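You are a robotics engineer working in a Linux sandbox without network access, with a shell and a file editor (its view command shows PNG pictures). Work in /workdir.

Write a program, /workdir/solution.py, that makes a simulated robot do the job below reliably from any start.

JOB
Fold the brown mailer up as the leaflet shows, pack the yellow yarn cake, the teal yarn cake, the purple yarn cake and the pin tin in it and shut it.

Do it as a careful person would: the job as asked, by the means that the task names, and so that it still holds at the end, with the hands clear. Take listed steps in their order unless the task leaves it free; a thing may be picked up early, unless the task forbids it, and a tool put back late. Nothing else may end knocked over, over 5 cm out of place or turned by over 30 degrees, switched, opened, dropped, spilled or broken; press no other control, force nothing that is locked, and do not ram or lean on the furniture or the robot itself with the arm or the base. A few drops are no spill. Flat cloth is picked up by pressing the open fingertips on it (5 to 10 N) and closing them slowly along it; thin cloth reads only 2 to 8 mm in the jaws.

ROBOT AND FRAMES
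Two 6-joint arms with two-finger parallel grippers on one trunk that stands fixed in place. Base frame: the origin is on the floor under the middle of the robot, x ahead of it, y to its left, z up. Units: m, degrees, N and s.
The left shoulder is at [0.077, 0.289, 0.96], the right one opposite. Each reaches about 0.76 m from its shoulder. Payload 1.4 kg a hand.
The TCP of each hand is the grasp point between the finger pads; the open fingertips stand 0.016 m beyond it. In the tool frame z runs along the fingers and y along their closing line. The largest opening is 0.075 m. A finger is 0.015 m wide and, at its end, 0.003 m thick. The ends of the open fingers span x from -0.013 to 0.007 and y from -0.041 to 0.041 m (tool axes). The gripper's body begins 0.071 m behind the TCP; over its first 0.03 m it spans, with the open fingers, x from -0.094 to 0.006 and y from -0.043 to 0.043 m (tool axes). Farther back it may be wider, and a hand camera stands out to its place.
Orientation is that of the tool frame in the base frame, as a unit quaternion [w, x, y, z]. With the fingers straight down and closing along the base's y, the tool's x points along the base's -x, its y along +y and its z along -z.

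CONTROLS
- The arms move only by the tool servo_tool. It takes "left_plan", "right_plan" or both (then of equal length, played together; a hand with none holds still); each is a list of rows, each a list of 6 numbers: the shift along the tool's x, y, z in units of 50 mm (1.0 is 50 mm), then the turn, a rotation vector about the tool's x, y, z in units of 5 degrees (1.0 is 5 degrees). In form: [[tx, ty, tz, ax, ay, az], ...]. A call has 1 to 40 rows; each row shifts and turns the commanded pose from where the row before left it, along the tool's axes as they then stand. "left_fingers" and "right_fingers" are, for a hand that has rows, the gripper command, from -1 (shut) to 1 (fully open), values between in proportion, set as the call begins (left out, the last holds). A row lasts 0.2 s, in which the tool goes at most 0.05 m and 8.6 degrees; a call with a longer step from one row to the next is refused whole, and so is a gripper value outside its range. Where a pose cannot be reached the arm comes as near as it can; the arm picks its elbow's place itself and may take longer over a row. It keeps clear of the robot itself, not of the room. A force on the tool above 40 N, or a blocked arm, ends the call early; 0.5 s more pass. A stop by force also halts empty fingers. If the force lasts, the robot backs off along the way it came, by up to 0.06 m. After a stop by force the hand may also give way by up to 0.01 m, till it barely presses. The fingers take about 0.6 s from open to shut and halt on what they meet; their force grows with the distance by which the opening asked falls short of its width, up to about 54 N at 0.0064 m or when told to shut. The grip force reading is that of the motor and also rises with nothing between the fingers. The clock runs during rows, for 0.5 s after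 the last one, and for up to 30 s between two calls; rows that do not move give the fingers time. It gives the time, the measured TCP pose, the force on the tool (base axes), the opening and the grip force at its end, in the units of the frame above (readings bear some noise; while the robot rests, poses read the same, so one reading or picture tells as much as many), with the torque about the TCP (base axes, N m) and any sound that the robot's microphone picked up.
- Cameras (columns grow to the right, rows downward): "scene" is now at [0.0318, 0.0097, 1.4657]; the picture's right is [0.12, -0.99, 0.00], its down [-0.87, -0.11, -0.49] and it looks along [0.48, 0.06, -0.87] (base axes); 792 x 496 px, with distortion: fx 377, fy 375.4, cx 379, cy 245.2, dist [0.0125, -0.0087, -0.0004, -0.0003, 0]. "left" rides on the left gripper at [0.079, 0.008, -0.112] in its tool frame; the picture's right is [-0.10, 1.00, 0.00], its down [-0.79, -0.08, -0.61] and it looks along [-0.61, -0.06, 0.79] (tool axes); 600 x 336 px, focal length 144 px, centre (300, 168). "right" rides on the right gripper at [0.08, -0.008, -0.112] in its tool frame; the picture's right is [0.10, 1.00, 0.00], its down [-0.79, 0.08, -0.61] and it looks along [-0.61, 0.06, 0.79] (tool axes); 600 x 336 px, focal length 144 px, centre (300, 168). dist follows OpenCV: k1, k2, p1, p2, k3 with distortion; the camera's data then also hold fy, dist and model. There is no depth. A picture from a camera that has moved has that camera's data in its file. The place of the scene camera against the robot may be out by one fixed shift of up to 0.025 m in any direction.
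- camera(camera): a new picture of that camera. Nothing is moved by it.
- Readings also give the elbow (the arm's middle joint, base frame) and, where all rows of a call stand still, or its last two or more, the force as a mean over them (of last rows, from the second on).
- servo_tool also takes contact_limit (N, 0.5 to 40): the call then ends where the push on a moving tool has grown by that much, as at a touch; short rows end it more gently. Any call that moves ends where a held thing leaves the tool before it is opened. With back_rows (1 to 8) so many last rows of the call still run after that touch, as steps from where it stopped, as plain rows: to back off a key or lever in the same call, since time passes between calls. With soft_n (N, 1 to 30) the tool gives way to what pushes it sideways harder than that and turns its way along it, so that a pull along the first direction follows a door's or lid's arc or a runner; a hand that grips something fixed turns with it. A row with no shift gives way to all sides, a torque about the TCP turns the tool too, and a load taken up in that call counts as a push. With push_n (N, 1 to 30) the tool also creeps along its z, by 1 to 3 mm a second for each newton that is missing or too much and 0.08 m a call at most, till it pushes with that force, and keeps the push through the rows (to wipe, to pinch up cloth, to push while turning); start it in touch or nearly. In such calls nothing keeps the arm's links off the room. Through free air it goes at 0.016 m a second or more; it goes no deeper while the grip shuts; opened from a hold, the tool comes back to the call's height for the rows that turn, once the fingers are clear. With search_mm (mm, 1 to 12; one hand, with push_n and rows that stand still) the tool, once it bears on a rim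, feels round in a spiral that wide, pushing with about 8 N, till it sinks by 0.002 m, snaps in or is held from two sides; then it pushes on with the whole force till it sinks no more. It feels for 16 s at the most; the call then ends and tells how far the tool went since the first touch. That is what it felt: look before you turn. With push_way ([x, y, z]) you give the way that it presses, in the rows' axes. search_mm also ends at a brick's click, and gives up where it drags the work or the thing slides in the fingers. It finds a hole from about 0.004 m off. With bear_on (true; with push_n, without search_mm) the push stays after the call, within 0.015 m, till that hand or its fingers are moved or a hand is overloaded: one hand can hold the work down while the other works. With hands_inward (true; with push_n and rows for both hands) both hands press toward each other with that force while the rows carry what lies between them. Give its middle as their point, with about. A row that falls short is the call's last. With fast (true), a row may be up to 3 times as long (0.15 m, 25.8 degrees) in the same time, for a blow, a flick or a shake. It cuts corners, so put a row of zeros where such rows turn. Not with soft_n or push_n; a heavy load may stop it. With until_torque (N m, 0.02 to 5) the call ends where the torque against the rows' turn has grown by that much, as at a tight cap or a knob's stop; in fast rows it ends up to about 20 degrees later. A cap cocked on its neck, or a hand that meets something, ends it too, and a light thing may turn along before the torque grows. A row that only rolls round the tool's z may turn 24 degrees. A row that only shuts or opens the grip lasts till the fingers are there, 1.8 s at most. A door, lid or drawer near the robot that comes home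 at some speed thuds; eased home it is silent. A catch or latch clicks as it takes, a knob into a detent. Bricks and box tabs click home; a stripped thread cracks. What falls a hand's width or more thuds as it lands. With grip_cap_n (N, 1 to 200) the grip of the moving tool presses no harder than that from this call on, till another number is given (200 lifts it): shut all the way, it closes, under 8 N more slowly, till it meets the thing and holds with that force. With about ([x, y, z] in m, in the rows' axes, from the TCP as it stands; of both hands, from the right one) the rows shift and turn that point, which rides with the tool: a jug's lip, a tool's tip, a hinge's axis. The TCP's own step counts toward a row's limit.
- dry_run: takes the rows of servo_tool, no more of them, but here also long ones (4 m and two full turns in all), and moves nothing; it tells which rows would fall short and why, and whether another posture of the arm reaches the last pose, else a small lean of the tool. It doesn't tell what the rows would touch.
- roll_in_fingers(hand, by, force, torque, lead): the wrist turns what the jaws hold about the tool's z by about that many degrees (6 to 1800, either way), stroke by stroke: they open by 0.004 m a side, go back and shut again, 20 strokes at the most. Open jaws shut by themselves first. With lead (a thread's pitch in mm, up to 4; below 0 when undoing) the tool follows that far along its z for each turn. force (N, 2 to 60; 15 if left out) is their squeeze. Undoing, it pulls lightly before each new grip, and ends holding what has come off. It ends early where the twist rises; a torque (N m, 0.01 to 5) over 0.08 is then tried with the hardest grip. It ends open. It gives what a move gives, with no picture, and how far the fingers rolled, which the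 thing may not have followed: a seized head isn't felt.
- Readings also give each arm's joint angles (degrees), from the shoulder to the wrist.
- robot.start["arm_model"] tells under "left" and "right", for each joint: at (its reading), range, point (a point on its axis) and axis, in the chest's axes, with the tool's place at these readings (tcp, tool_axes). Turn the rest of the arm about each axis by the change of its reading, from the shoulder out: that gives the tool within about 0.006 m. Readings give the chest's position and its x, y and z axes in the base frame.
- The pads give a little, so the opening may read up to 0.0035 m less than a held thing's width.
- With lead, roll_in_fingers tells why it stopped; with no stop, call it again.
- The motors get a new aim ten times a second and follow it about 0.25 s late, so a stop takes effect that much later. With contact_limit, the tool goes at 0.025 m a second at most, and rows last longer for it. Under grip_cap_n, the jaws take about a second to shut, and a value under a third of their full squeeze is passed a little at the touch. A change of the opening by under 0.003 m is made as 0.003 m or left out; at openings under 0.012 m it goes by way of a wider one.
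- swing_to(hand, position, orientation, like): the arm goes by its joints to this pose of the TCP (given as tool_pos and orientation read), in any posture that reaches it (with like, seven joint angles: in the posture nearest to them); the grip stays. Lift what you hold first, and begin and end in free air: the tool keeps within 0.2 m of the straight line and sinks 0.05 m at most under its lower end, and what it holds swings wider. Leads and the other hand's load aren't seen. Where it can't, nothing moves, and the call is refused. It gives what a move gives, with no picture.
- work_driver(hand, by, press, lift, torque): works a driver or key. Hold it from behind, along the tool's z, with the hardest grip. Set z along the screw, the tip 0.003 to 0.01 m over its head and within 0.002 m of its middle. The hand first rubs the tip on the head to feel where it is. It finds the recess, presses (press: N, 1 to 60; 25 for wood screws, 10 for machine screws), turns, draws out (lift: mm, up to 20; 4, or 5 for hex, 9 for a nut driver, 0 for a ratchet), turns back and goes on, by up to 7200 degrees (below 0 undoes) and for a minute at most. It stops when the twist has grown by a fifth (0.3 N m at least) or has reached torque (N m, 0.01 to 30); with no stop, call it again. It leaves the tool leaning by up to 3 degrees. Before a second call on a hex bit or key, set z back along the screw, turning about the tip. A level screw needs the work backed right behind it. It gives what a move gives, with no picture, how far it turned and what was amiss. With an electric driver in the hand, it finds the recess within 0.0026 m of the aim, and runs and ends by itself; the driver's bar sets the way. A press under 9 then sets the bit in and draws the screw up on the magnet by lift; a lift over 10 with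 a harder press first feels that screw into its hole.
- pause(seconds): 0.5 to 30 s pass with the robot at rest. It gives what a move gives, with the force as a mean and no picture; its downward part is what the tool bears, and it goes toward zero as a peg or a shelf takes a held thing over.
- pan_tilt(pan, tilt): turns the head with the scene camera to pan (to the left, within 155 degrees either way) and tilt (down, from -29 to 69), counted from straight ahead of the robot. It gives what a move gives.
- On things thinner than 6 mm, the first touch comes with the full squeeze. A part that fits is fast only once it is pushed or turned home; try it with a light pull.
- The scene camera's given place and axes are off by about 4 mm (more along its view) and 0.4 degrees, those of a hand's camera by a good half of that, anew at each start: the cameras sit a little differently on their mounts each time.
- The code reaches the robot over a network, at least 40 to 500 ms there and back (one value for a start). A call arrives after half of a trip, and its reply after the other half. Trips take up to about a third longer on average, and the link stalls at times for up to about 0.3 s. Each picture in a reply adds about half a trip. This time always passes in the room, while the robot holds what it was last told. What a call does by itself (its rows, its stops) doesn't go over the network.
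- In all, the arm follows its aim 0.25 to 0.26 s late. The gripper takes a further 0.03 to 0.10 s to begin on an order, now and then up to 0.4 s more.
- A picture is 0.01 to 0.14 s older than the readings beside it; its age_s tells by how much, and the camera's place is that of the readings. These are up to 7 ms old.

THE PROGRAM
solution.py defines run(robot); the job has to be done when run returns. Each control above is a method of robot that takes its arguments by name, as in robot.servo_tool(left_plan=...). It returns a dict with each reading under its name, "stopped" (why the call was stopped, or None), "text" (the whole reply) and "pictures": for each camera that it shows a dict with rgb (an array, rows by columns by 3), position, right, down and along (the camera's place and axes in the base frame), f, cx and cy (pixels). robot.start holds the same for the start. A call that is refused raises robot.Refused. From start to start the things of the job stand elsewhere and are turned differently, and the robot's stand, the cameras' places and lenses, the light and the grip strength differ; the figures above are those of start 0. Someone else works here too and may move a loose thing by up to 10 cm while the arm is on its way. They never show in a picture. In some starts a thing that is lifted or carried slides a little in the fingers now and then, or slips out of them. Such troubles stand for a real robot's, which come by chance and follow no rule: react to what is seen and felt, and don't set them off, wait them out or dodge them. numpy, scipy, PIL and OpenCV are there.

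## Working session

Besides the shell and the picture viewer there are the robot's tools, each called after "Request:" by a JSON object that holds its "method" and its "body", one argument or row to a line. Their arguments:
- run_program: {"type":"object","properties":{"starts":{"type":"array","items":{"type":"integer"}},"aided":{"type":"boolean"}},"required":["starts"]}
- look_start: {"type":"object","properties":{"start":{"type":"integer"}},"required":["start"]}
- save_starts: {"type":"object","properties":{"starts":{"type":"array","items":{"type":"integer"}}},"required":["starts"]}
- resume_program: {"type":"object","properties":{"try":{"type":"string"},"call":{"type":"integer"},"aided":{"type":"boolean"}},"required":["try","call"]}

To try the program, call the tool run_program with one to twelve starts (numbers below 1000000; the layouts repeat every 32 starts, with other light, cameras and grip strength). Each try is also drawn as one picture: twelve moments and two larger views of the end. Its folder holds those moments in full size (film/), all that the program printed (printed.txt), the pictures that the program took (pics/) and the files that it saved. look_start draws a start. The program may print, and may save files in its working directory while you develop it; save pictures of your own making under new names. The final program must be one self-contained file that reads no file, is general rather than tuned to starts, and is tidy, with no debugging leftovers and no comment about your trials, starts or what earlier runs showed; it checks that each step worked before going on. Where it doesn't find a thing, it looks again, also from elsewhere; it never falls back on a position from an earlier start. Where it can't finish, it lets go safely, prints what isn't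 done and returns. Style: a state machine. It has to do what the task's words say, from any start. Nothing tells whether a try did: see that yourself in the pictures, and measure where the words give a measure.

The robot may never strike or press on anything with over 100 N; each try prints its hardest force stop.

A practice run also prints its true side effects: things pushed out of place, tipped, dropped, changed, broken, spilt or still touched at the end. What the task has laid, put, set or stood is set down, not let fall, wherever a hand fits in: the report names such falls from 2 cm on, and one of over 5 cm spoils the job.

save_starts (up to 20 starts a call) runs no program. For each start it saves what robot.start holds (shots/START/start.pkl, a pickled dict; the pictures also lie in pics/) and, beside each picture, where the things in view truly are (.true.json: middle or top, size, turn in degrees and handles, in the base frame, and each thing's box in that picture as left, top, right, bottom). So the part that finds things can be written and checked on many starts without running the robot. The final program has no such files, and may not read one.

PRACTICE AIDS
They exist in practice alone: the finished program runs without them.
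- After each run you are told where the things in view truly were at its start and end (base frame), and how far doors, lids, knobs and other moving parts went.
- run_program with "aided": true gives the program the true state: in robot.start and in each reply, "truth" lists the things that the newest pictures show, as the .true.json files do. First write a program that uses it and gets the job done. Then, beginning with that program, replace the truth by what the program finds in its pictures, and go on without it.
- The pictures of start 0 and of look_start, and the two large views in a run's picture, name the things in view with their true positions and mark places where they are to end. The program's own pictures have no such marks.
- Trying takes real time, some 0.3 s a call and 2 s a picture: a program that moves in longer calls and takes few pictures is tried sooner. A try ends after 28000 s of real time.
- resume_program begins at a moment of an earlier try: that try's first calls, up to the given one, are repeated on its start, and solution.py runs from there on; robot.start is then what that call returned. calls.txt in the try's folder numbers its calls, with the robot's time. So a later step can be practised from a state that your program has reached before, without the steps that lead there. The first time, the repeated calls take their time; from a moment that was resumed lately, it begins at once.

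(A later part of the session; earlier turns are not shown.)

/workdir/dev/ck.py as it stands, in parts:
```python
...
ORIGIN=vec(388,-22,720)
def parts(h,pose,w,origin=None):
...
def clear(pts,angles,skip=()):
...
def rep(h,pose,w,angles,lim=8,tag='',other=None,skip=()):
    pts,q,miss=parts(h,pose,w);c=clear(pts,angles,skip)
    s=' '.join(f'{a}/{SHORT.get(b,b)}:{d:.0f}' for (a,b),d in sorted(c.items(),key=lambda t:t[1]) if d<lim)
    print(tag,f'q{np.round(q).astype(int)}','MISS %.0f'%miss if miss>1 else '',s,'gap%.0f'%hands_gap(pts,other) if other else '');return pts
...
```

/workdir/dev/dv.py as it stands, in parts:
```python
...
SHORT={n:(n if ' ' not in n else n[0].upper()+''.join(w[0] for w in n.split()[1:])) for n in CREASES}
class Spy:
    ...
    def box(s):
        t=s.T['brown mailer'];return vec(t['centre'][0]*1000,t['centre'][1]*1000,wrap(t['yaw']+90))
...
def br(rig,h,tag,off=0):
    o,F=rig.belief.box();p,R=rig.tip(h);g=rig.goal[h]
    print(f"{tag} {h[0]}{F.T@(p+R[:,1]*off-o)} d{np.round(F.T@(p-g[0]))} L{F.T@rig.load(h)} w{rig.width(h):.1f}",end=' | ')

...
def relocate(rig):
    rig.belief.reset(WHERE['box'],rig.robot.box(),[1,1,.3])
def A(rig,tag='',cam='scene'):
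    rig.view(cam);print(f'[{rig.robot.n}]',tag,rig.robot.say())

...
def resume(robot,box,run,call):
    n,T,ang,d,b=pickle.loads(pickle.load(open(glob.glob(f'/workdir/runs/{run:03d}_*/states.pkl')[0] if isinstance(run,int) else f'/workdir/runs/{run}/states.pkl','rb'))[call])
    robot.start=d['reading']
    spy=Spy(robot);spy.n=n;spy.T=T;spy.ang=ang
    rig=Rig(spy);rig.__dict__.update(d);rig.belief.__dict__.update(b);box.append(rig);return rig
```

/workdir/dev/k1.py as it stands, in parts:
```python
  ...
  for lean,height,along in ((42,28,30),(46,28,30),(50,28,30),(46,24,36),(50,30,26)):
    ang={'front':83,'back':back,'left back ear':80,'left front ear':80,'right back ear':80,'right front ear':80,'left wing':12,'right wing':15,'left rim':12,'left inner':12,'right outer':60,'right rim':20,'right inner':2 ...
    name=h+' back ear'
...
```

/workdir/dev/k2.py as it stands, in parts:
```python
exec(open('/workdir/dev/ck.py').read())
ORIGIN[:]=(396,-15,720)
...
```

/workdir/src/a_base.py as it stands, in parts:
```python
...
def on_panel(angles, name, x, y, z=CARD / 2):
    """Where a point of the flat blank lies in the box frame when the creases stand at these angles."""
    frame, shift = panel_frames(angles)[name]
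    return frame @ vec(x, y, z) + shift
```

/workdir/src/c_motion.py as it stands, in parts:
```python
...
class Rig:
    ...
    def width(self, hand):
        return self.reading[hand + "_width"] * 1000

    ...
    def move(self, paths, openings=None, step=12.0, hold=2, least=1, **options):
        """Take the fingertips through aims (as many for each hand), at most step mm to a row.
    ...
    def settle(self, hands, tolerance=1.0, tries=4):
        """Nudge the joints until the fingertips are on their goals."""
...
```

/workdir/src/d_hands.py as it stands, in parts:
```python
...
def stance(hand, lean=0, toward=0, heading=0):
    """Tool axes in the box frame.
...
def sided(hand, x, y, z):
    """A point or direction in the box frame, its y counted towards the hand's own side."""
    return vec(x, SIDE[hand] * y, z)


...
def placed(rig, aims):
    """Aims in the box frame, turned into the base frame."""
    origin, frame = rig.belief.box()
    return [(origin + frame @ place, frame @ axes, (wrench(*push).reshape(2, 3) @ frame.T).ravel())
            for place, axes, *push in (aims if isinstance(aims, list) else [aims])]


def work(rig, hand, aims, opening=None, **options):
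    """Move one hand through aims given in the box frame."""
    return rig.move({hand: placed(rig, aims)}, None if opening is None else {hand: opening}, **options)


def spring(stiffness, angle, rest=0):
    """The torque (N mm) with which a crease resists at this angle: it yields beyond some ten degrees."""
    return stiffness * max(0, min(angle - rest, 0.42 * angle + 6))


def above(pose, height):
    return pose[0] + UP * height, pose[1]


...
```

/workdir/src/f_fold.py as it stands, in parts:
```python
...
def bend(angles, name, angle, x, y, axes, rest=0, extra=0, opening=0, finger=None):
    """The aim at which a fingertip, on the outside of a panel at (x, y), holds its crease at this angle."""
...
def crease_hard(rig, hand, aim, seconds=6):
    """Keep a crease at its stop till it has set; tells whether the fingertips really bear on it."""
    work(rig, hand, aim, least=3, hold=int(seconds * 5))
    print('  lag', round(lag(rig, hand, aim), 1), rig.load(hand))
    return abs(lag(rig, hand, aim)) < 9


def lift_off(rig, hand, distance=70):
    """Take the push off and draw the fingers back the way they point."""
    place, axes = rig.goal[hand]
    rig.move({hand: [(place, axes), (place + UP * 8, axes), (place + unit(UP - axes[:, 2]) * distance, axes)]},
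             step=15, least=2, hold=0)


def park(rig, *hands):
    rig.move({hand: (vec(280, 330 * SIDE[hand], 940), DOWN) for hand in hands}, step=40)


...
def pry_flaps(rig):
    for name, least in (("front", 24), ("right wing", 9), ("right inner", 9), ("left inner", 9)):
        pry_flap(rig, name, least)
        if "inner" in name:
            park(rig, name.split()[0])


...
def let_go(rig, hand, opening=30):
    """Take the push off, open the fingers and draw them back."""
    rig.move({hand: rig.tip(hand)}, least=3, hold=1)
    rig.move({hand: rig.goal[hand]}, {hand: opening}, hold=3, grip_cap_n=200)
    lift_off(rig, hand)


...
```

Request:
{"method": "resume_program", "body": {
  "try": "072_start12",
  "call": 387,
  "aided": true
}}

```text
start 12: the program ran to its end; ended at 918 s after 38 calls; force stops 0; side effects: none; picture: runs/075_start12/film.png
truly, at the start (base frame, m): brown mailer middle [0.384, -0.015, 0.721], turned -78.0 degrees; yellow yarn cake middle [0.503, -0.303, 0.734], turned 29.0 degrees; brown mailer inside top [0.388, -0.015, 0.723], turned -78.0 degrees; teal yarn cake middle [0.309, -0.266, 0.734], turned -35.0 degrees; purple yarn cake middle [0.41, 0.251, 0.734], turned -152.0 degrees; pin tin middle [0.492, 0.182, 0.73], turned 15.0 degrees; brown mailer right front ear middle [0.33, -0.147, 0.721], turned to -0.0 degrees (shut 90.0, open 0.0); brown mailer right wall top middle [0.415, -0.167, 0.721], turned to 0.0 degrees (shut 90.0, open 0.0); brown mailer right inner wall middle [0.421, -0.196, 0.721], turned to 0.0 degrees (shut 90.0, open 0.0); brown mailer right outer wall middle [0.409, -0.138, 0.721], turned to -0.0 degrees (shut 90.0, open 0.0); brown mailer right back ear middle [0.485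, -0.116, 0.721], turned to 0.0 degrees (shut 90.0, open 0.0); brown mailer front wall middle [0.305, -0.031, 0.721], turned to 0.0 degrees (shut 90.0, open 0.0); brown mailer back wall middle [0.463, 0.001, 0.721], turned to -0.0 degrees (shut 90.0, open 0.0); brown mailer right lid wing middle [0.562, -0.087, 0.721], turned to 0.0 degrees (shut 90.0, open 0.0); brown mailer lid middle [0.54, 0.016, 0.721], turned to -0.0 degrees (shut 90.0, open 0.0); brown mailer left front ear middle [0.283, 0.085, 0.721], turned to -0.0 degrees (shut 90.0, open 0.0)
truly, at the end (base frame, m): brown mailer middle [0.396, -0.018, 0.721], turned -85.0 degrees; yellow yarn cake middle [0.486, -0.268, 0.734], turned 27.0 degrees; brown mailer inside top [0.4, -0.018, 0.723], turned -85.0 degrees; teal yarn cake middle [0.284, -0.328, 0.734], turned -35.0 degrees; purple yarn cake middle [0.301, 0.33, 0.734], turned -152.0 degrees; pin tin middle [0.401, 0.39, 0.73], turned 14.0 degrees; brown mailer right lid wing middle [0.455, -0.12, 0.828], turned to 9.8 degrees (shut 90.0, open 0.0); brown mailer right wall top middle [0.404, -0.113, 0.775], turned to 81.2 degrees (shut 90.0, open 0.0); brown mailer left lid wing middle [0.44, 0.092, 0.828], turned to 0.0 degrees (shut 90.0, open 0.0); brown mailer right outer wall middle [0.404, -0.116, 0.748], turned to 89.5 degrees (shut 90.0, open 0.0); brown mailer right inner wall middle [0.404, -0.109, 0.75], turned to 97.9 degrees (shut 90.0, open 0.0); brown mailer left wall top middle [0.388, 0.077, 0.775], turned to 77.7 degrees (shut 90.0, open 0.0); brown mailer left outer wall middle [0.388, 0.08, 0.748], turned to 89.6 degrees (shut 90.0, open 0.0); brown mailer left inner wall middle [0.388, 0.073, 0.75], turned to 101.3 degrees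 (shut 90.0, open 0.0); brown mailer tuck flap middle [0.448, -0.014, 0.902], turned to 0.0 degrees (shut 90.0, open 0.0); brown mailer front wall middle [0.342, -0.023, 0.748], turned to 89.6 degrees (shut 90.0, open 0.0)
truly, parts that move: brown mailer right front ear turns from 90 (shut) to 0 (open) degrees: -0 at the start, -0 to 90 on the way, 89.5 at the end; brown mailer right wall top turns from 90 (shut) to 0 (open) degrees: 0 at the start, 0 to 86 on the way, 81.2 at the end; brown mailer right inner wall turns from 90 (shut) to 0 (open) degrees: 0 at the start, 0 to 127 on the way, 97.9 at the end; brown mailer right outer wall turns from 90 (shut) to 0 (open) degrees: -0 at the start, -0 to 90.6 on the way, 89.5 at the end; brown mailer right back ear turns from 90 (shut) to 0 (open) degrees: 0 at the start, 0 to 0 on the way, 0 at the end; brown mailer front wall turns from 90 (shut) to 0 (open) degrees: 0 at the start, 0 to 89.6 on the way, 89.6 at the end; brown mailer back wall turns from 90 (shut) to 0 (open) degrees: -0 at the start, -0 to 90.4 on the way, 90.3 at the end; brown mailer right lid wing turns from 90 (shut) to 0 (open) degrees: 0 at the start, 0 to 9.8 on the way, 9.8 at the end
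   ![388] None ['heard: click, click']
twisted r[  0.1 -96.9  30.7] d[ 0.  4. -2.] L[-8.2 -5.1  1.7] w21.0 | [390]  box[399. -14.   4.] z5 t2 front:86 back:90 Lfe:90 Ro:90 Rr:86 Ri:95 Rfe:90 Rw:10
eased r[  9.  -93.9  45.8] d[ 9.  7. 14.] L[-5.9 -5.1  3.1] w21.0 | [392]  box[403. -11.   6.] z13 t6 front:86 back:90 Lfe:90 Ro:90 Rr:86 Ri:95 Rfe:90 Rw:10
True
[394] open box[401. -30.   4.] z1 t0 front:88 back:90 Lfe:90 Lbe:86 Ro:90 Rr:83 Ri:96 Rw:10
hold r[ -1.5 -94.5  28.9] d[-2.  0. -1.] L[-0.1 -0.2 -8.1] w9.1 | [399]  box[401. -29.   4.] z1 t0 front:88 back:90 Lfe:90 Ro:90 Rr:83 Ri:98 Rfe:90 Rw:10
(90, 108, 15, 42, 48) l[ 0.5 80.7 44.7] d[ 1. -1. -3.] L[-2.2  2.   0.3] w48.3 | [403]  box[401. -29.   4.] z1 t0 Lo:89 Lr:15 Li:94 Lfe:90 Lbe:89 Ro:90 Rr:83 Ri:98 Rfe:90
(90, 130, 8, 42, 40) l[ 2.3 84.3 36.5] d[ 2.  1. -1.] L[-0.1  0.3 -1.8] w39.9 | [405]  box[401. -29.   4.] z1 t0 Lo:85 Lr:12 Li:117 Lfe:90 Lbe:89 Ro:90 Rr:83 Ri:98 Rfe:90
(90, 148, 3, 42, 31) l[ 2.8 87.1 31.1] d[ 3. -0.  1.] L[-0.2  0.7 -1.6] w29.7 | [407]  box[401. -29.   4.] z1 t0 Lo:88 Lr:12 Li:131 Lfe:89 Lbe:89 Ro:90 Rr:83 Ri:98 Rfe:90 Rw:10
[409]  box[401. -29.   4.] z2 t0 Lo:90 Lr:11 Li:140 Lfe:90 Lbe:90 Ro:90 Rr:83 Ri:98 Rfe:90 Rw:10
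crimp l[-0.5 97.1 29.1] d[-0.  1. -6.] L[-1.9  1.8 -3.4] w9.5 | [411]  box[401. -29.   4.] z2 t0 Lo:91 Lr:56 Li:123 Lfe:90 Lbe:90 Ro:90 Rr:83 Ri:98 Rfe:90 Rw:10
   ![416] None ['heard: click, click']
twisted l[-1.5 96.3 28.3] d[-2. -4. -4.] L[-5.   7.1 -1.8] w21.0 | [418]  box[402. -34.   5.] z3 t1 front:89 back:90 Lo:90 Lr:82 Li:98 Lfe:90 Lbe:90
eased l[ 3.5 95.9 43.8] d[ 4. -5. 12.] L[-4.2  6.9  1.9] w20.6 | [420]  box[403. -33.   3.] z10 t5 front:89 back:90 Lo:90 Lr:81 Li:100 Lfe:90 Lbe:90
True
[423]  box[396. -18.   5.] z1 t0 front:90 back:90 Lo:90 Lr:78 Li:101 Lfe:90 Lbe:90
[425]  box[396. -18.   5.] z1 t0 Lo:90 Lr:78 Li:101 Ro:90 Rr:81 Ri:98 Rfe:90 Rw:10
END call 425
```

```bash
cd /workdir; ls runs/075_start12/film runs/075_start12/pics | head -60; python3 dev/mont.py 75 2 1 scene:-1: left:-1: right:0:1 right:2:3
```

```text
runs/075_start12/film:
00_823s.png
01_823s.png
02_857s.png
03_857s.png
04_857s.png
05_905s.png
06_905s.png
07_918s.png
08_918s.png
09_918s.png
10_918s.png
11_918s.png

runs/075_start12/pics:
456_right.json
456_right.png
459_right.json
459_right.png
461_right.json
461_right.png
463_right.json
463_right.png
464_scene.json
464_scene.png
468_right.json
468_right.png
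472_right.json
472_right.png
474_right.json
474_right.png
476_right.json
476_right.png
478_right.json
478_right.png
480_right.json
480_right.png
488_left.json
488_left.png
490_left.json
490_left.png
493_left.json
493_left.png
495_scene.json
495_scene.png
/workdir/runs/075_start12 (1584, 992) 4
```

View /workdir/dev/m.png

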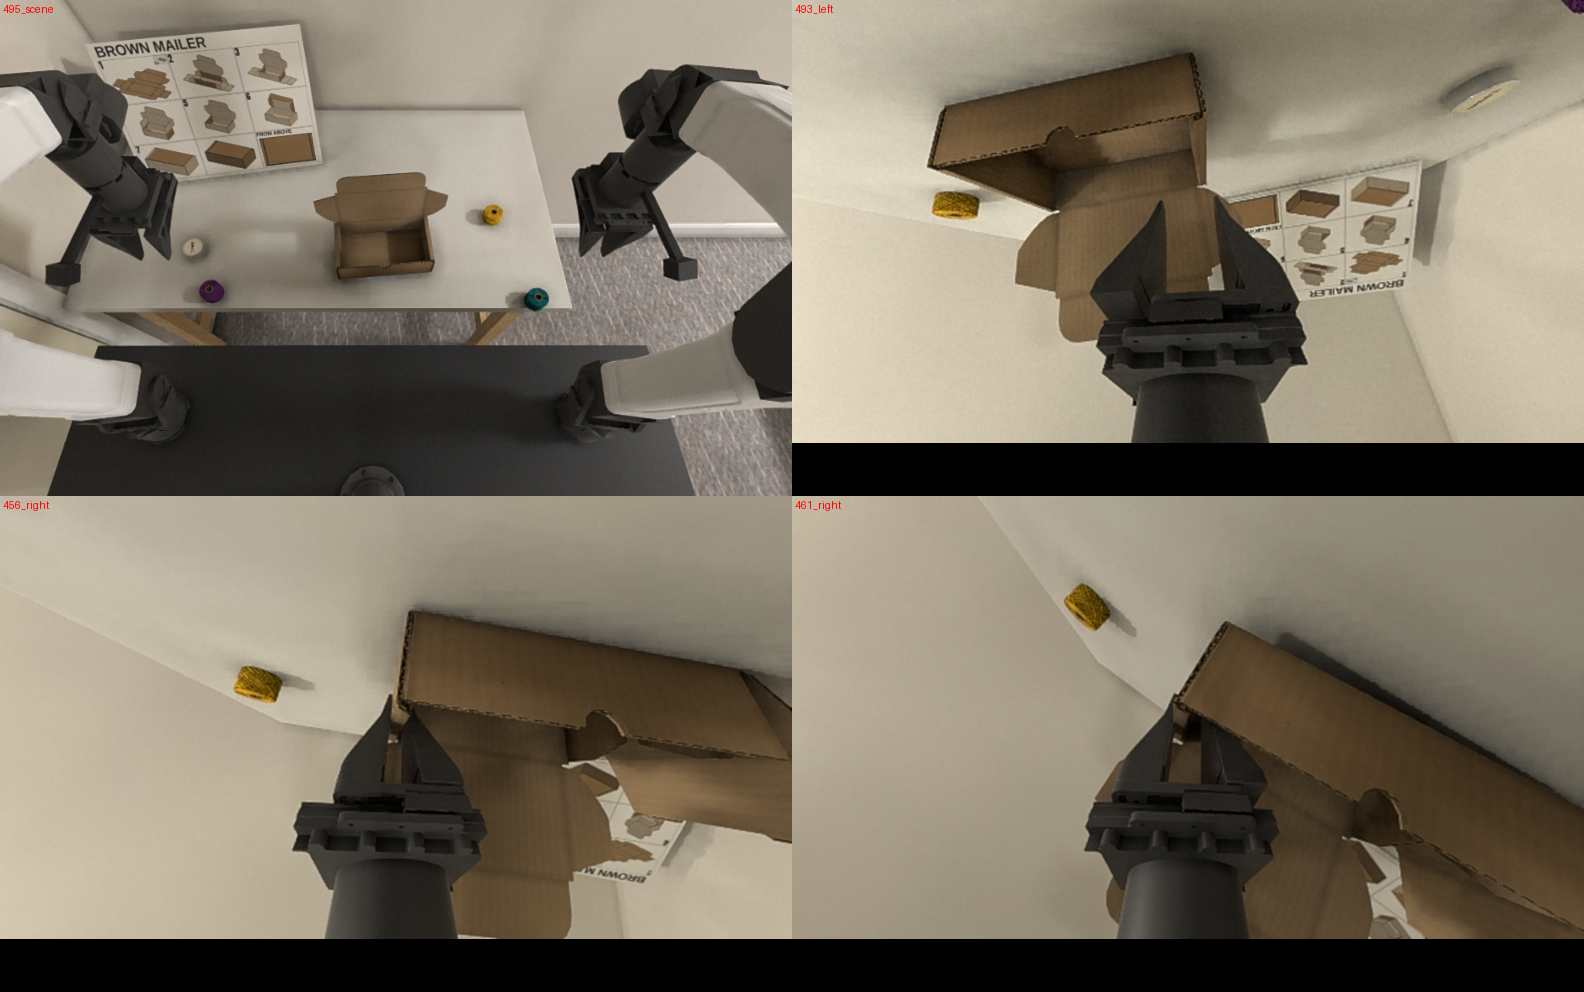

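```bash
cd /workdir; cat > src/g_pack.py <<'EOF'


# ---------------------------------------------------------------- packing

SLOTS = [(15, 57), (-12, 19), (15, -19), (-12, -57)]


def around(foot, height, axes, up=UP):
    """The pose in which the fingers' ends lie along the upper part of a round thing that stands at foot."""
    return foot + up * max(height - 9, 13) + axes[:, 2] * 8, axes


def slot_pose(hand, slot, height):
    """The hand keeps away from the lid by tipping what goes to the back of the tray."""
    tip = ry(-13 if slot[0] > 0 else 0)
    return around(vec(*slot, CARD + 21 * abs(tip[2, 0])), height, tip @ stance(hand, 30, 90, 90), tip[:, 2])
EOF
cat > src/h_lid.py <<'EOF'


# ---------------------------------------------------------------- the lid

TRAY = {"front": 90, "back": 90, **{f"{hand} {name}": 90 for hand in HANDS
                                    for name in ("front ear", "back ear", "outer", "rim", "inner")}}


def tuck_grip(hand, lid=0, tuck=0):
    angles = {**TRAY, "lid": lid, "tuck": tuck}
    return on_panel(angles, "tuck", 211.5 + 22, SIDE[hand] * 10), ry(-lid - tuck) @ stance(hand, 40, 90, 90)


WING_PATH = (-25, 0, 30, 60, 90, 112, STOP, 115, 95, 62)


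def wing_aims(hand):
    first, last = vec(56, 100, 10), vec(53, 55, -35)
    return [bend(TRAY, hand + " wing", angle, 170, SIDE[hand] * 123, stance(hand, *first + (last - first) * np.clip(angle / 90, 0, 1)),
                 0 if i < 7 else 80, 0.5 if angle == STOP else 0) for i, angle in enumerate(WING_PATH)]


def straddle(hand, lid, tuck, front=28, rear=28):
    """Pose and opening with one fingertip on the tuck flap and the other on the lid, this far from their crease."""
    angles = {**TRAY, "lid": lid, "tuck": tuck}
    ends = on_panel(angles, "tuck", 211.5 + front, 0, 0), on_panel(angles, "lid", 211.5 - rear, 0, 0)
    span = ends[1] - ends[0]
    axes = ry(-np.arctan2(span[2], span[0]) / RAD) @ stance(hand, 20, 90, 90)
    return (ends[0] + ends[1]) / 2, axes, np.linalg.norm(span)
EOF
cat > dev/k0.py <<'EOF'
exec(open('/workdir/dev/ck.py').read())
ORIGIN[:]=(398,-20,720)
for h in HANDS:
    for sl in SLOTS:
        rep(h,slot_pose(h,sl,28),50,TRAY,10,f'{h} {sl}',skip=['floor'])
for h in HANDS:
    o=OTHER[h]
    pts=rep(o,tuck_grip(o),3,TRAY,10,'grip '+o,skip=['tuck'])
    for a,aim in zip(WING_PATH[:7],wing_aims(h)):
        rep(h,aim[:2],0,{**TRAY,h+' wing':max(a,0)},10,f'{h} wing {a}',other=pts)
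W2={**TRAY,'left wing':86,'right wing':86}
for h in HANDS:
    for l,t in ((-5,30),(-12,60),(-15,80),(-15,100)):
        rep(h,tuck_grip(h,l,t),3,{**W2,'lid':l,'tuck':t},10,f'{h} turn {l} {t}',skip=['tuck'])
    for l,t in ((0,45),(0,70),(0,90),(0,110),(30,110),(60,110),(71,110)):
        p,R,w=straddle(h,l,t);rep(h,(p,R),w,{**W2,'lid':l,'tuck':t},10,f'{h} straddle {l} {t} w{w:.0f} {p}')
EOF
python3 dev/k0.py
```

```text
left (15, 57) q[ 35  37 116  -1  72 -55]  fing/Li:3 fing/Lr:3 fing/Lw:5 fing/lid:6 body/Lw:7 fing/Lfe:8 body/lid:9 fing/Lo:9 body/Lr:9 
left (-12, 19) q[ 38  43 103  15  67 -48]  wrist/tuck:0 fing/front:0 
left (15, -19) q[ 43  44 103   4  77 -47]  fing/lid:5 body/lid:7 
left (-12, -57) q[ 45  51  87  20  69 -41]  wrist/tuck:0 fing/front:0 
right (15, 57) q[ 43  44 103   3  76 -47]  fing/lid:5 body/lid:7 
right (-12, 19) q[ 37  43 103  15  67 -48]  wrist/tuck:0 fing/front:4 
right (15, -19) q[ 34  37 117  -1  72 -55]  fing/lid:5 body/lid:7 
right (-12, -57) q[ 28  37 114  14  64 -58]  wrist/tuck:0 fing/front:0 fing/Ri:6 fing/Rr:7 
grip right q[ 25  32  82  46  55 -58]   
left wing -25 q[ 7 61 59 63 34 -5]   gap137
left wing 0 q[ 7 58 67 61 34 -6]  tip/Lw:0 fing/Lw:4 gap141
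left wing 30 q[  6  40 100  25  37  19]  tip/Lw:0 fing/Lw:6 gap141
left wing 60 q[  9  29 122  -4  45  43]  tip/Lw:0 fing/Lw:8 gap133
left wing 90 q[ 15  22 136 -24  59  63]  tip/Lw:0 fing/Lw:9 gap120
left wing 112 q[ 17  23 135 -24  61  65]  tip/Lw:0 gap107
left wing 140 q[ 20  25 132 -24  62  67]  tip/Lw:0 fing/Lw:7 gap94
grip left q[ 30  36  76  45  56 -53]   
right wing -25 q[  3  63  56  71  35 -13]   gap137
right wing 0 q[  2  59  64  69  35 -14]  tip/Rw:0 fing/Rw:4 gap141
right wing 30 q[ 1 41 97 34 35 10]  tip/Rw:0 fing/Rw:6 gap141
right wing 60 q[  2  29 121   3  42  35]  tip/Rw:0 fing/Rw:8 gap133
right wing 90 q[  8  21 137 -20  54  57]  tip/Rw:0 fing/Rw:9 gap120
right wing 112 q[ 10  21 137 -21  56  59]  tip/Rw:0 gap107
right wing 140 q[ 13  23 134 -22  58  61]  tip/Rw:0 fing/Rw:7 gap94
left turn -5 30 q[ 35  20 107  10  70 -56]   
left turn -12 60 q[ 40  18 127 -25  83 -64]   
left turn -15 80 q[ 43  26 137 -54  90 -73]   
left turn -15 100 q[ 45  42 139 -84  95 -86] MISS 2  
left straddle 0 45 w53 [ 45.4   0.  155.4] q[ 23  71  30  82  31 -34] MISS 28 tip/lid:0 tip/tuck:0 
left straddle 0 70 w48 [ 41.9   0.  150.5] q[ 26  68  30  83  40 -42] MISS 23 tip/lid:0 tip/tuck:0 
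left straddle 0 90 w42 [ 40.8   0.  145.8] q[ 28  67  30  83  47 -46] MISS 18 tip/lid:0 tip/tuck:0 fing/lid:9 fing/tuck:9 
left straddle 0 110 w35 [ 41.3   0.  140.9] q[ 31  66  30  83  53 -49] MISS 13 tip/lid:0 tip/tuck:0 fing/lid:7 fing/tuck:7 
left straddle 30 110 w35 [ -0.2   0.  123. ] q[ 40  44  71  56  72 -47]  tip/lid:0 tip/tuck:0 fing/tuck:7 fing/lid:7 
left straddle 60 110 w35 [-27.2   0.   86.7] q[ 52  27 114   7  96 -44]  tip/lid:0 tip/tuck:0 fing/lid:7 fing/tuck:7 
left straddle 71 110 w35 [-31.8   0.   70.7] q[ 57  29 124 -11 106 -45]  tip/lid:0 tip/tuck:0 fing/tuck:7 fing/lid:7 tip/front:8 
right turn -5 30 q[ 30  16 113  10  67 -60]   
right turn -12 60 q[ 34  14 133 -26  78 -67]   
right turn -15 80 q[ 37  23 143 -57  85 -75]   
right turn -15 100 q[ 39  37 146 -84  89 -86] MISS 4  
right straddle 0 45 w53 [ 45.4   0.  155.4] q[ 20  66  38  84  35 -40] MISS 28 tip/lid:0 tip/tuck:0 
right straddle 0 70 w48 [ 41.9   0.  150.5] q[ 23  63  38  84  44 -47] MISS 22 tip/lid:0 tip/tuck:0 
right straddle 0 90 w42 [ 40.8   0.  145.8] q[ 25  62  38  84  50 -51] MISS 17 tip/lid:0 tip/tuck:0 fing/lid:9 fing/tuck:9 
right straddle 0 110 w35 [ 41.3   0.  140.9] q[ 27  62  37  84  55 -54] MISS 11 tip/lid:0 tip/tuck:0 fing/lid:7 fing/tuck:7 
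right straddle 30 110 w35 [ -0.2   0.  123. ] q[ 36  38  80  53  71 -52]  tip/lid:0 tip/tuck:0 fing/tuck:7 fing/lid:7 
right straddle 60 110 w35 [-27.2   0.   86.7] q[ 48  22 123   4  94 -47]  tip/lid:0 tip/tuck:0 fing/lid:7 fing/tuck:7 
right straddle 71 110 w35 [-31.8   0.   70.7] q[ 53  24 133 -15 103 -49]  tip/lid:0 tip/tuck:0 tip/front:7 fing/tuck:7 fing/lid:7 
```

```bash
cd /workdir; cat > src/g_pack.py <<'EOF'


# ---------------------------------------------------------------- packing

SLOTS = [(17, 57), (-8, 19), (17, -19), (-8, -57)]


def around(foot, height, axes, up=UP):
    """The pose in which the fingers' ends lie along the upper part of a round thing that stands at foot."""
    return foot + up * max(height - 9, 13) + axes[:, 2] * 8, axes


def slot_pose(hand, slot, height):
    """The hand keeps away from the lid by tipping what goes to the back of the tray."""
    tip = ry(-13 if slot[0] > 0 else -3)
    return around(vec(*slot, CARD + 21 * abs(tip[2, 0])), height, tip @ stance(hand, 30, 90, 90), tip[:, 2])


def pack(rig, hand, foot, height, slot, axes):
    grip = around(foot, height, axes)
    rig.move({hand: above(grip, 70)}, {hand: 70}, step=30)
    rig.move({hand: grip}, step=10)
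    rig.settle([hand], 1.5, 2)
    rig.move({hand: grip}, {hand: 0}, hold=8, grip_cap_n=6)
    br(rig,hand,'grip')
    goal = slot_pose(hand, slot, height)
    over = placed(rig, above(goal, 64))[0]
    rig.move({hand: [above(grip, 68), over]}, step=20, carrying=True)
    rig.settle([hand], 1.5, 2)
    br(rig,hand,'over')
    work(rig, hand, above(goal, 6), step=8, carrying=True)
    rig.settle([hand], 1, 2)
    work(rig, hand, (*goal, -0.8 * UP), least=2)
    br(rig,hand,'down')
    work(rig, hand, goal, rig.width(hand) + 7, hold=3, grip_cap_n=200)
    work(rig, hand, [above(goal, 50), (goal[0] + sided(hand, -20, 30, 110), goal[1])], step=15, hold=0)
EOF
cat > solution.py <<'EOF'
exec(open('/workdir/dev/dv.py').read())
@dev
def run(robot,box):
    rig=resume(robot,box,75,425);relocate(rig)
    for h,n,H,k in (('left','pin tin',20,0),('right','yellow yarn cake',28,3),('left','purple yarn cake',28,1),('right','teal yarn cake',28,2)):
        c=np.array(rig.robot.T[n]['centre'])*1000;c[2]=720
        pack(rig,h,c,H,SLOTS[k],stance(h,30,70,70))
        park(rig,h);A(rig);relocate(rig);o,F=rig.belief.box()
        print({m[:4]:(F.T@(np.array(t['centre'])*1000-o),t.get('tilt')) for m,t in rig.robot.T.items() if 'yarn' in m or 'tin' in m})
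EOF
```

```text
(no output)
```

Request:
{"method": "resume_program", "body": {
  "try": "075_start12",
  "call": 425,
  "aided": true
}}

```text
start 12: the program ran to its end; ended at 1052 s after 59 calls; force stops 0; side effects: none; picture: runs/076_start12/film.png
truly, at the start (base frame, m): brown mailer middle [0.384, -0.015, 0.721], turned -78.0 degrees; yellow yarn cake middle [0.503, -0.303, 0.734], turned 29.0 degrees; brown mailer inside top [0.388, -0.015, 0.723], turned -78.0 degrees; teal yarn cake middle [0.309, -0.266, 0.734], turned -35.0 degrees; purple yarn cake middle [0.41, 0.251, 0.734], turned -152.0 degrees; pin tin middle [0.492, 0.182, 0.73], turned 15.0 degrees; brown mailer right front ear middle [0.33, -0.147, 0.721], turned to -0.0 degrees (shut 90.0, open 0.0); brown mailer right wall top middle [0.415, -0.167, 0.721], turned to 0.0 degrees (shut 90.0, open 0.0); brown mailer right inner wall middle [0.421, -0.196, 0.721], turned to 0.0 degrees (shut 90.0, open 0.0); brown mailer right outer wall middle [0.409, -0.138, 0.721], turned to -0.0 degrees (shut 90.0, open 0.0); brown mailer right back ear middle [0.485, -0.116, 0.721], turned to 0.0 degrees (shut 90.0, open 0.0); brown mailer front wall middle [0.305, -0.031, 0.721], turned to 0.0 degrees (shut 90.0, open 0.0); brown mailer back wall middle [0.463, 0.001, 0.721], turned to -0.0 degrees (shut 90.0, open 0.0); brown mailer right lid wing middle [0.562, -0.087, 0.721], turned to 0.0 degrees (shut 90.0, open 0.0); brown mailer lid middle [0.54, 0.016, 0.721], turned to -0.0 degrees (shut 90.0, open 0.0); brown mailer left front ear middle [0.283, 0.085, 0.721], turned to -0.0 degrees (shut 90.0, open 0.0)
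truly, at the end (base frame, m): brown mailer middle [0.362, 0.079, 0.721], turned -88.0 degrees; yellow yarn cake middle [0.413, -0.062, 0.734], turned 51.0 degrees; brown mailer inside top [0.366, 0.079, 0.723], turned -88.0 degrees; teal yarn cake middle [0.372, 0.056, 0.737], turned -14.0 degrees; purple yarn cake middle [0.358, 0.098, 0.737], turned -160.0 degrees; pin tin middle [0.374, 0.137, 0.733], turned -5.0 degrees; brown mailer left lid wing middle [0.413, 0.187, 0.828], turned to 0.0 degrees (shut 90.0, open 0.0); brown mailer left wall top middle [0.359, 0.174, 0.775], turned to 77.6 degrees (shut 90.0, open 0.0); brown mailer left front ear middle [0.328, 0.174, 0.747], turned to 89.5 degrees (shut 90.0, open 0.0); brown mailer left outer wall middle [0.359, 0.178, 0.748], turned to 89.6 degrees (shut 90.0, open 0.0); brown mailer left inner wall middle [0.359, 0.171, 0.75], turned to 101.4 degrees (shut 90.0, open 0.0); brown mailer left back ear middle [0.389, 0.175, 0.747], turned to 89.5 degrees (shut 90.0, open 0.0); brown mailer tuck flap middle [0.416, 0.081, 0.902], turned to 0.1 degrees (shut 90.0, open 0.0); brown mailer lid middle [0.416, 0.081, 0.827], turned to -0.6 degrees (shut 90.0, open 0.0); brown mailer front wall middle [0.307, 0.078, 0.748], turned to 89.6 degrees (shut 90.0, open 0.0); brown mailer back wall middle [0.416, 0.081, 0.748], turned to 90.2 degrees (shut 90.0, open 0.0)
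truly, parts that move: brown mailer right front ear turns from 90 (shut) to 0 (open) degrees: -0 at the start, -0 to 90 on the way, 89.5 at the end; brown mailer right wall top turns from 90 (shut) to 0 (open) degrees: 0 at the start, 0 to 86 on the way, 81.1 at the end; brown mailer right inner wall turns from 90 (shut) to 0 (open) degrees: 0 at the start, 0 to 119.3 on the way, 98 at the end; brown mailer right outer wall turns from 90 (shut) to 0 (open) degrees: -0 at the start, -0 to 90.5 on the way, 89.5 at the end; brown mailer right back ear turns from 90 (shut) to 0 (open) degrees: 0 at the start, 0 to 0 on the way, 0 at the end; brown mailer front wall turns from 90 (shut) to 0 (open) degrees: 0 at the start, 0 to 89.6 on the way, 89.6 at the end; brown mailer back wall turns from 90 (shut) to 0 (open) degrees: -0 at the start, -0 to 90.9 on the way, 90.2 at the end; brown mailer right lid wing turns from 90 (shut) to 0 (open) degrees: 0 at the start, 0 to 14.2 on the way, 13.2 at the end
grip l[ 42.  402.6   5.7] d[ 0.  0. -0.] L[-0.6  0.5  1.9] w41.3 | over l[15.5 51.7 79.9] d[-0. -1.  2.] L[-0.6  0.5  2. ] w41.3 | down l[13.  53.7 10.7] d[-3.  1. -3.] L[ 0.1  0.1 -0.7] w41.3 | [441]  box[395. -16.   4.] z1 t0 Lo:90 Lr:78 Li:101 Lfe:90 Ro:90 Rr:81 Ri:98 Rfe:90 Rw:10
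{'yell': (array([  73.2, -257.7,   14. ]), 0), 'teal': (array([-132.5, -303.5,   14. ]), 0), 'purp': (array([-69.6, 351.7,  14. ]), 0), 'pin ': (array([14.9, 55.1, 13. ]), 0)}
grip r[  74.6 -254.5   11.7] d[-0. -0. -0.] L[-0.  -0.   0.2] w41.3 | over r[ -9.3 -53.1  79.2] d[-1. -0. -1.] L[ 0.1 -0.6  2.5] w41.3 | down r[ 11.3 -44.4  37.7] d[20.  9. 22.] L[  1.2   2.5 -10.3] w41.3 | [455]  box[356.  69.   1.] z1 t0 front:90 lid:1 Lo:90 Lr:78 Li:101 Lfe:90 Lbe:90 Rw:13
{'yell': (array([  54.7, -132. ,   14. ]), 0), 'teal': (array([ -78.9, -395.7,   14. ]), 0), 'purp': (array([-50.4, 261.9,  14. ]), 0), 'pin ': (array([14. , 54.8, 13. ]), 0)}
grip l[-48.  258.   11.7] d[ 1. -0. -0.] L[-0.4  0.3  0.9] w41.3 | over l[-10.9  15.4  78.7] d[-2.  0. -1.] L[-0.7  0.9  2.5] w41.3 |    ![464] None ['the left forearm leant on something, up to 4 N']
   ![465] None ['the left forearm leant on something, up to 5 N']
   ![466] None ['the left forearm leant on something, up to 6 N']
   ![467] None ['the left forearm leant on something, up to 6 N']
down l[ 4.2  7.6 23.3] d[13. -7.  7.] L[-1.1  0.6 -2.4] w41.3 |    ![468] None ['the left forearm leant on something, up to 5 N']
   ![469] None ['the left forearm leant on something, up to 4 N']
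[471]  box[357.  69.   1.] z1 t0 front:90 lid:-1 Lo:90 Lr:78 Li:101 Lfe:90 Lbe:90 Rw:13
{'yell': (array([  53.7, -132. ,   14. ]), 0), 'teal': (array([ -79.9, -395.7,   14. ]), 0), 'purp': (array([-1.8, 14. , 17. ]), 0), 'pin ': (array([13. , 54.8, 13. ]), 0)}
grip r[ -78.  -390.8   12. ] d[ 0.  1. -0.] L[-0.2 -0.4  0.3] w40.9 | over r[ 14.9 -14.1  83.5] d[1. 1. 0.] L[ 0.2  0.4 -0.6] w40.9 | down r[ 10.2 -19.2  18.9] d[-4. -4. -1.] L[ 1.4  1.6 -3.5] w40.9 | [484]  box[362.  79.   2.] z1 t0 front:90 back:90 lid:-1 Lo:90 Lr:78 Li:101 Lfe:90 Lbe:90
{'yell': (array([  46. , -142.7,   14. ]), 0), 'teal': (array([  9.2, -23.3,  17. ]), 0), 'purp': (array([-3.3, 19.1, 17. ]), 0), 'pin ': (array([14. , 57.5, 13. ]), 0)}
END call 484
```

View /workdir/runs/076_start12/film.png

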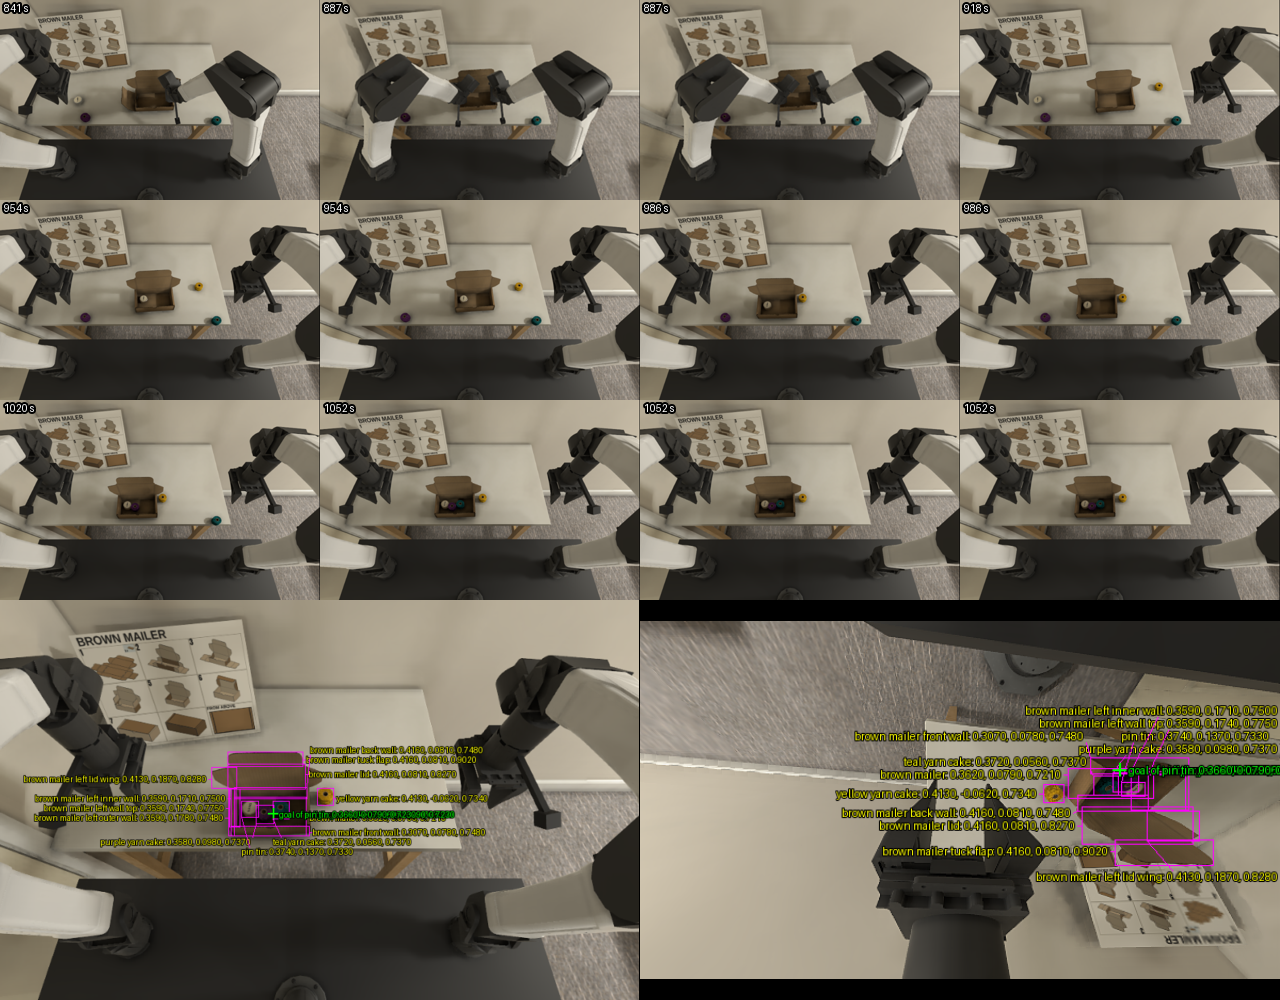

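```bash
cd /workdir; tail -62 runs/076_start12/calls.txt | cut -c1-150 | head -45
```

```text
423 914.7 s camera
424 917.8 s servo_tool
425 918.1 s camera
426 921.8 s servo_tool
427 924.4 s servo_tool
428 925.5 s servo_tool
429 926.8 s servo_tool
430 929.4 s servo_tool
431 935.1 s servo_tool
432 936.3 s servo_tool
433 937.5 s servo_tool
434 940.5 s servo_tool
435 941.8 s servo_tool
436 943.0 s servo_tool
437 944.6 s servo_tool
438 946.4 s servo_tool
439 949.0 s servo_tool
440 953.3 s servo_tool
441 953.6 s camera
442 957.4 s servo_tool
443 960.1 s servo_tool
444 961.3 s servo_tool
445 963.9 s servo_tool
446 968.3 s servo_tool
447 969.5 s servo_tool
448 972.4 s servo_tool
449 973.6 s servo_tool
450 974.8 s servo_tool
451 976.5 s servo_tool
452 978.1 s servo_tool
453 980.9 s servo_tool
454 985.4 s servo_tool
455 985.7 s camera
456 989.4 s servo_tool
457 992.1 s servo_tool
458 993.3 s servo_tool
459 994.5 s servo_tool
460 997.1 s servo_tool
461 1001.8 s servo_tool
462 1003.0 s servo_tool
463 1004.2 s servo_tool
464 1007.1 s servo_tool
465 1008.3 s servo_tool
466 1009.5 s servo_tool
467 1011.1 s servo_tool
```

```bash
cd /workdir; cat > dev/k0.py <<'EOF'
exec(open('/workdir/dev/ck.py').read())
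ORIGIN[:]=(398,-20,720)
def pose(h,x,y,tp,lean,hd):
    tip=ry(-tp)
    return around(vec(x,y,CARD+21*abs(tip[2,0])),28,tip@stance(h,lean,hd,hd),tip[:,2])
T={**TRAY,'right wing':10}
for x,tp in ((-6,6),(-6,8),(-4,8),(-4,10),(18,13),(18,16),(20,16),(20,19)):
  for lean in (20,30):
    out={}
    for h,y in (('left',57),('left',19),('left',-57),('right',-57),('right',-19)):
        p=pose(h,x,y,tp,lean,90)
        for dz in (0,30,60):
            c=clear(parts(h,above(p,dz),48)[0],T,['floor'])
            for k,v in c.items():
                if k[1]!='table': out[k]=min(out.get(k,99),v)
    print(x,tp,lean,' '.join(f'{a}/{SHORT.get(b,b)}:{d:.0f}' for (a,b),d in sorted(out.items(),key=lambda t:t[1]) if d<12))
EOF
python3 dev/k0.py
```

```text
-6 6 20 fing/front:3 wrist/tuck:7 fing/Ri:9 fing/Rr:10
-6 6 30 fing/front:1 fing/Li:6 fing/Ri:6 fing/Lr:6 fing/Rr:6 wrist/tuck:7 fing/Lfe:9 fing/Rfe:9 fing/Lo:11 fing/Ro:11
-6 8 20 fing/front:1 fing/Ri:8 fing/Rr:9
-6 8 30 fing/front:0 fing/Li:6 fing/Ri:6 fing/Lr:6 fing/Rr:6 fing/Lfe:9 fing/Rfe:9 fing/Lo:11 fing/Ro:11
-4 8 20 fing/front:2 fing/Ri:8 fing/Rr:9
-4 8 30 fing/front:1 fing/Li:5 fing/Ri:5 fing/Lr:6 fing/Rr:6 fing/Lfe:9 fing/Rfe:9 fing/Lo:11 fing/Ro:11
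-4 10 20 fing/front:1 fing/Ri:8 fing/Rr:9
-4 10 30 fing/front:0 fing/Li:5 fing/Ri:5 fing/Lr:6 fing/Rr:6 fing/Lfe:8 fing/Rfe:8 fing/Lo:11 fing/Ro:11
18 13 20 fing/lid:5 body/lid:6 fing/Rw:6 body/Rw:6 body/Lw:6 fing/Lw:6 fing/tuck:7 body/tuck:7 fing/Ri:8 fing/Rr:9 wrist/tuck:9 tip/back:10 tip/lid:10 fing/back:11 fing/Li:12
18 13 30 fing/Rw:2 body/Rw:3 fing/Lr:3 fing/Rr:3 fing/lid:3 fing/Lw:3 fing/Li:3 fing/Ri:3 body/lid:4 body/Lw:4 fing/tuck:7 body/tuck:7 wrist/tuck:8 fing/Lfe:8 fing/Rfe:8 fing/Lo:9 fing/Ro:9 body/Lr:9 body/Rr:9 tip/back:10 tip/lid:10 fing/back:10 body/Li:11 body/Ri:11 body/Lo:11 body/Ro:11
18 16 20 fing/Ri:7 fing/Rr:8 fing/lid:9 fing/Rw:10 fing/Lw:10 body/lid:10 body/Rw:10 body/Lw:10 fing/tuck:11 fing/Li:11 tip/back:11 tip/lid:11 body/tuck:11 fing/front:12 fing/Lr:12
18 16 30 fing/Li:2 fing/Ri:2 fing/Lr:2 fing/Rr:2 fing/Rw:6 fing/Lfe:7 fing/Rfe:7 body/Lr:7 body/Rr:7 body/Rw:7 fing/lid:7 fing/Lw:7 fing/Lo:8 fing/Ro:8 body/Li:8 body/Ri:8 body/lid:9 body/Lw:9 fing/front:9 body/Lo:9 body/Ro:9 fing/tuck:11 tip/back:11 tip/lid:11 body/tuck:11 body/front:12 body/Lfe:12 body/Rfe:12 fing/back:12
20 16 20 fing/lid:7 fing/Ri:7 fing/Rr:8 fing/Rw:8 fing/Lw:8 body/lid:8 body/Rw:8 body/Lw:8 fing/tuck:9 tip/back:9 tip/lid:9 body/tuck:9 fing/back:10 fing/Li:11 fing/Lr:12
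20 16 30 fing/Li:2 fing/Ri:2 fing/Lr:2 fing/Rr:2 fing/Rw:5 body/Rw:5 fing/lid:5 fing/Lw:5 body/lid:7 body/Lw:7 fing/Lfe:7 fing/Rfe:7 body/Lr:7 body/Rr:7 fing/Lo:8 fing/Ro:8 body/Li:8 body/Ri:8 fing/tuck:9 tip/back:9 tip/lid:9 body/tuck:9 body/Lo:9 body/Ro:9 fing/back:10 fing/front:11
20 19 20 fing/Ri:6 fing/Rr:7 fing/front:10 fing/Li:10 tip/back:10 tip/lid:10 fing/Lr:11 fing/lid:11 fing/Rfe:11 body/Lr:12 body/Rr:12 fing/back:12
20 19 30 fing/Lr:1 fing/Li:1 fing/Rr:1 fing/Ri:1 body/Lr:5 body/Rr:5 fing/Lfe:5 fing/Rfe:5 fing/Lo:6 fing/Ro:6 body/Li:6 body/Ri:6 body/Lo:6 body/Ro:6 fing/front:7 fing/Rw:9 body/Lfe:9 body/Rfe:9 body/front:9 body/Rw:9 fing/lid:10 fing/Lw:10 tip/back:10 tip/lid:10 body/lid:11 body/Lw:11 fing/back:11
```

```bash
cd /workdir; python3 - <<'EOF'
p='src/g_pack.py';s=open(p).read()
s=s.replace('[(17, 57), (-8, 19), (17, -19), (-8, -57)]','[(19, 57), (-4, 19), (19, -19), (-4, -57)]').replace('ry(-13 if slot[0] > 0 else -3)','ry(-15 if slot[0] > 0 else -6)').replace('stance(hand, 30, 90, 90), tip','stance(hand, 25, 90, 90), tip')
a=s.index('    over = placed');
s=s[:a]+'''    short = goal[0] - vec(0, 5 * (slot != SLOTS[0]), 0), goal[1]
    way = placed(rig, [(sided(hand, -25, 240, 80), goal[1]), (sided(hand, -25, 120, 80), goal[1]), above(short, 64)])
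    rig.move({hand: [above(grip, 68), *way]}, step=20, carrying=True)
    rig.settle([hand], 1.5, 2)
    br(rig,hand,'over')
    work(rig, hand, [above(short, 2), above(goal, 1)], step=8, carrying=True)
    br(rig,hand,'low')
    work(rig, hand, (*goal, -0.8 * UP), least=2)
    br(rig,hand,'down')
    work(rig, hand, goal, rig.width(hand) + 7, hold=3, grip_cap_n=200)
    work(rig, hand, [above(goal, 50), (goal[0] + sided(hand, -30, 30, 100), goal[1])], step=15, hold=0)
'''
open(p,'w').write(s)
p='src/h_lid.py';s=open(p).read()
s=s.replace('stance(hand, 40, 90, 90)','stance(hand, 46, 90, 90)')
s+='''

def hold_tuck(rig, hand):
    """Pinch the upright tuck flap and press down on it: that holds the lid and the tray."""
    grip = tuck_grip(hand)
    work(rig, hand, above(grip, 50), 40, step=30)
    work(rig, hand, grip, step=10)
    rig.settle([hand], 1.5, 2)
    work(rig, hand, grip, 0, hold=7, grip_cap_n=200)
    work(rig, hand, (*grip, -6 * UP), least=3)
    br(rig,hand,'tuck');A(rig,'',hand)


def fold_wing(rig, hand):
    aims = wing_aims(hand)
    work(rig, hand, [(aims[0][0] - aims[0][1][:, 2] * 50, aims[0][1]), aims[0]], 0, step=25)
    work(rig, hand, aims[1:7], step=8, hold=0)
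    br(rig,hand,'wing');br(rig,OTHER[hand],'');A(rig,'',hand)
    crease_hard(rig, hand, aims[6], 5);A(rig,'',hand)
    work(rig, hand, aims[7:], step=8)
    lift_off(rig, hand)


def turn_tuck(rig, hand):
    """The lid leans back meanwhile, so that the push along it keeps the tray from tipping."""
    def turned(lid, tuck):
        along = ry(-lid) @ UP
        return *tuck_grip(hand, lid, tuck), -5 * along + ry(-lid) @ vec(spring(STIFF["tuck"], tuck) / 104, 0, 0)

    work(rig, hand, [turned(-7, 20), turned(-13, 55), turned(-15, 95)], step=12, hold=15)
    br(rig,hand,'turned');A(rig,'',hand)
    work(rig, hand, tuck_grip(hand, -3, 52), step=12)
    br(rig,hand,'back');A(rig,'',hand)
'''
open(p,'w').write(s)
EOF
cat > solution.py <<'EOF'
exec(open('/workdir/dev/dv.py').read())
@dev
def run(robot,box):
    rig=resume(robot,box,75,425);relocate(rig)
    for h,n,H,k in (('left','pin tin',20,0),('left','purple yarn cake',28,1),('right','yellow yarn cake',28,2),('right','teal yarn cake',28,3)):
        c=np.array(rig.robot.T[n]['centre'])*1000;c[2]=720
        pack(rig,h,c,H,SLOTS[k],stance(h,25,70,70))
        park(rig,h);A(rig);relocate(rig);o,F=rig.belief.box()
        print({m[:4]:(F.T@(np.array(t['centre'])*1000-o),t.get('tilt')) for m,t in rig.robot.T.items() if 'yarn' in m or 'tin' in m})
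    hold_tuck(rig,'right');fold_wing(rig,'left');let_go(rig,'right');park(rig,*HANDS);A(rig);relocate(rig)
    hold_tuck(rig,'left');fold_wing(rig,'right');park(rig,'right');A(rig,'','left')
    turn_tuck(rig,'left');let_go(rig,'left');park(rig,'left');A(rig)
EOF
```

```text
(no output)
```

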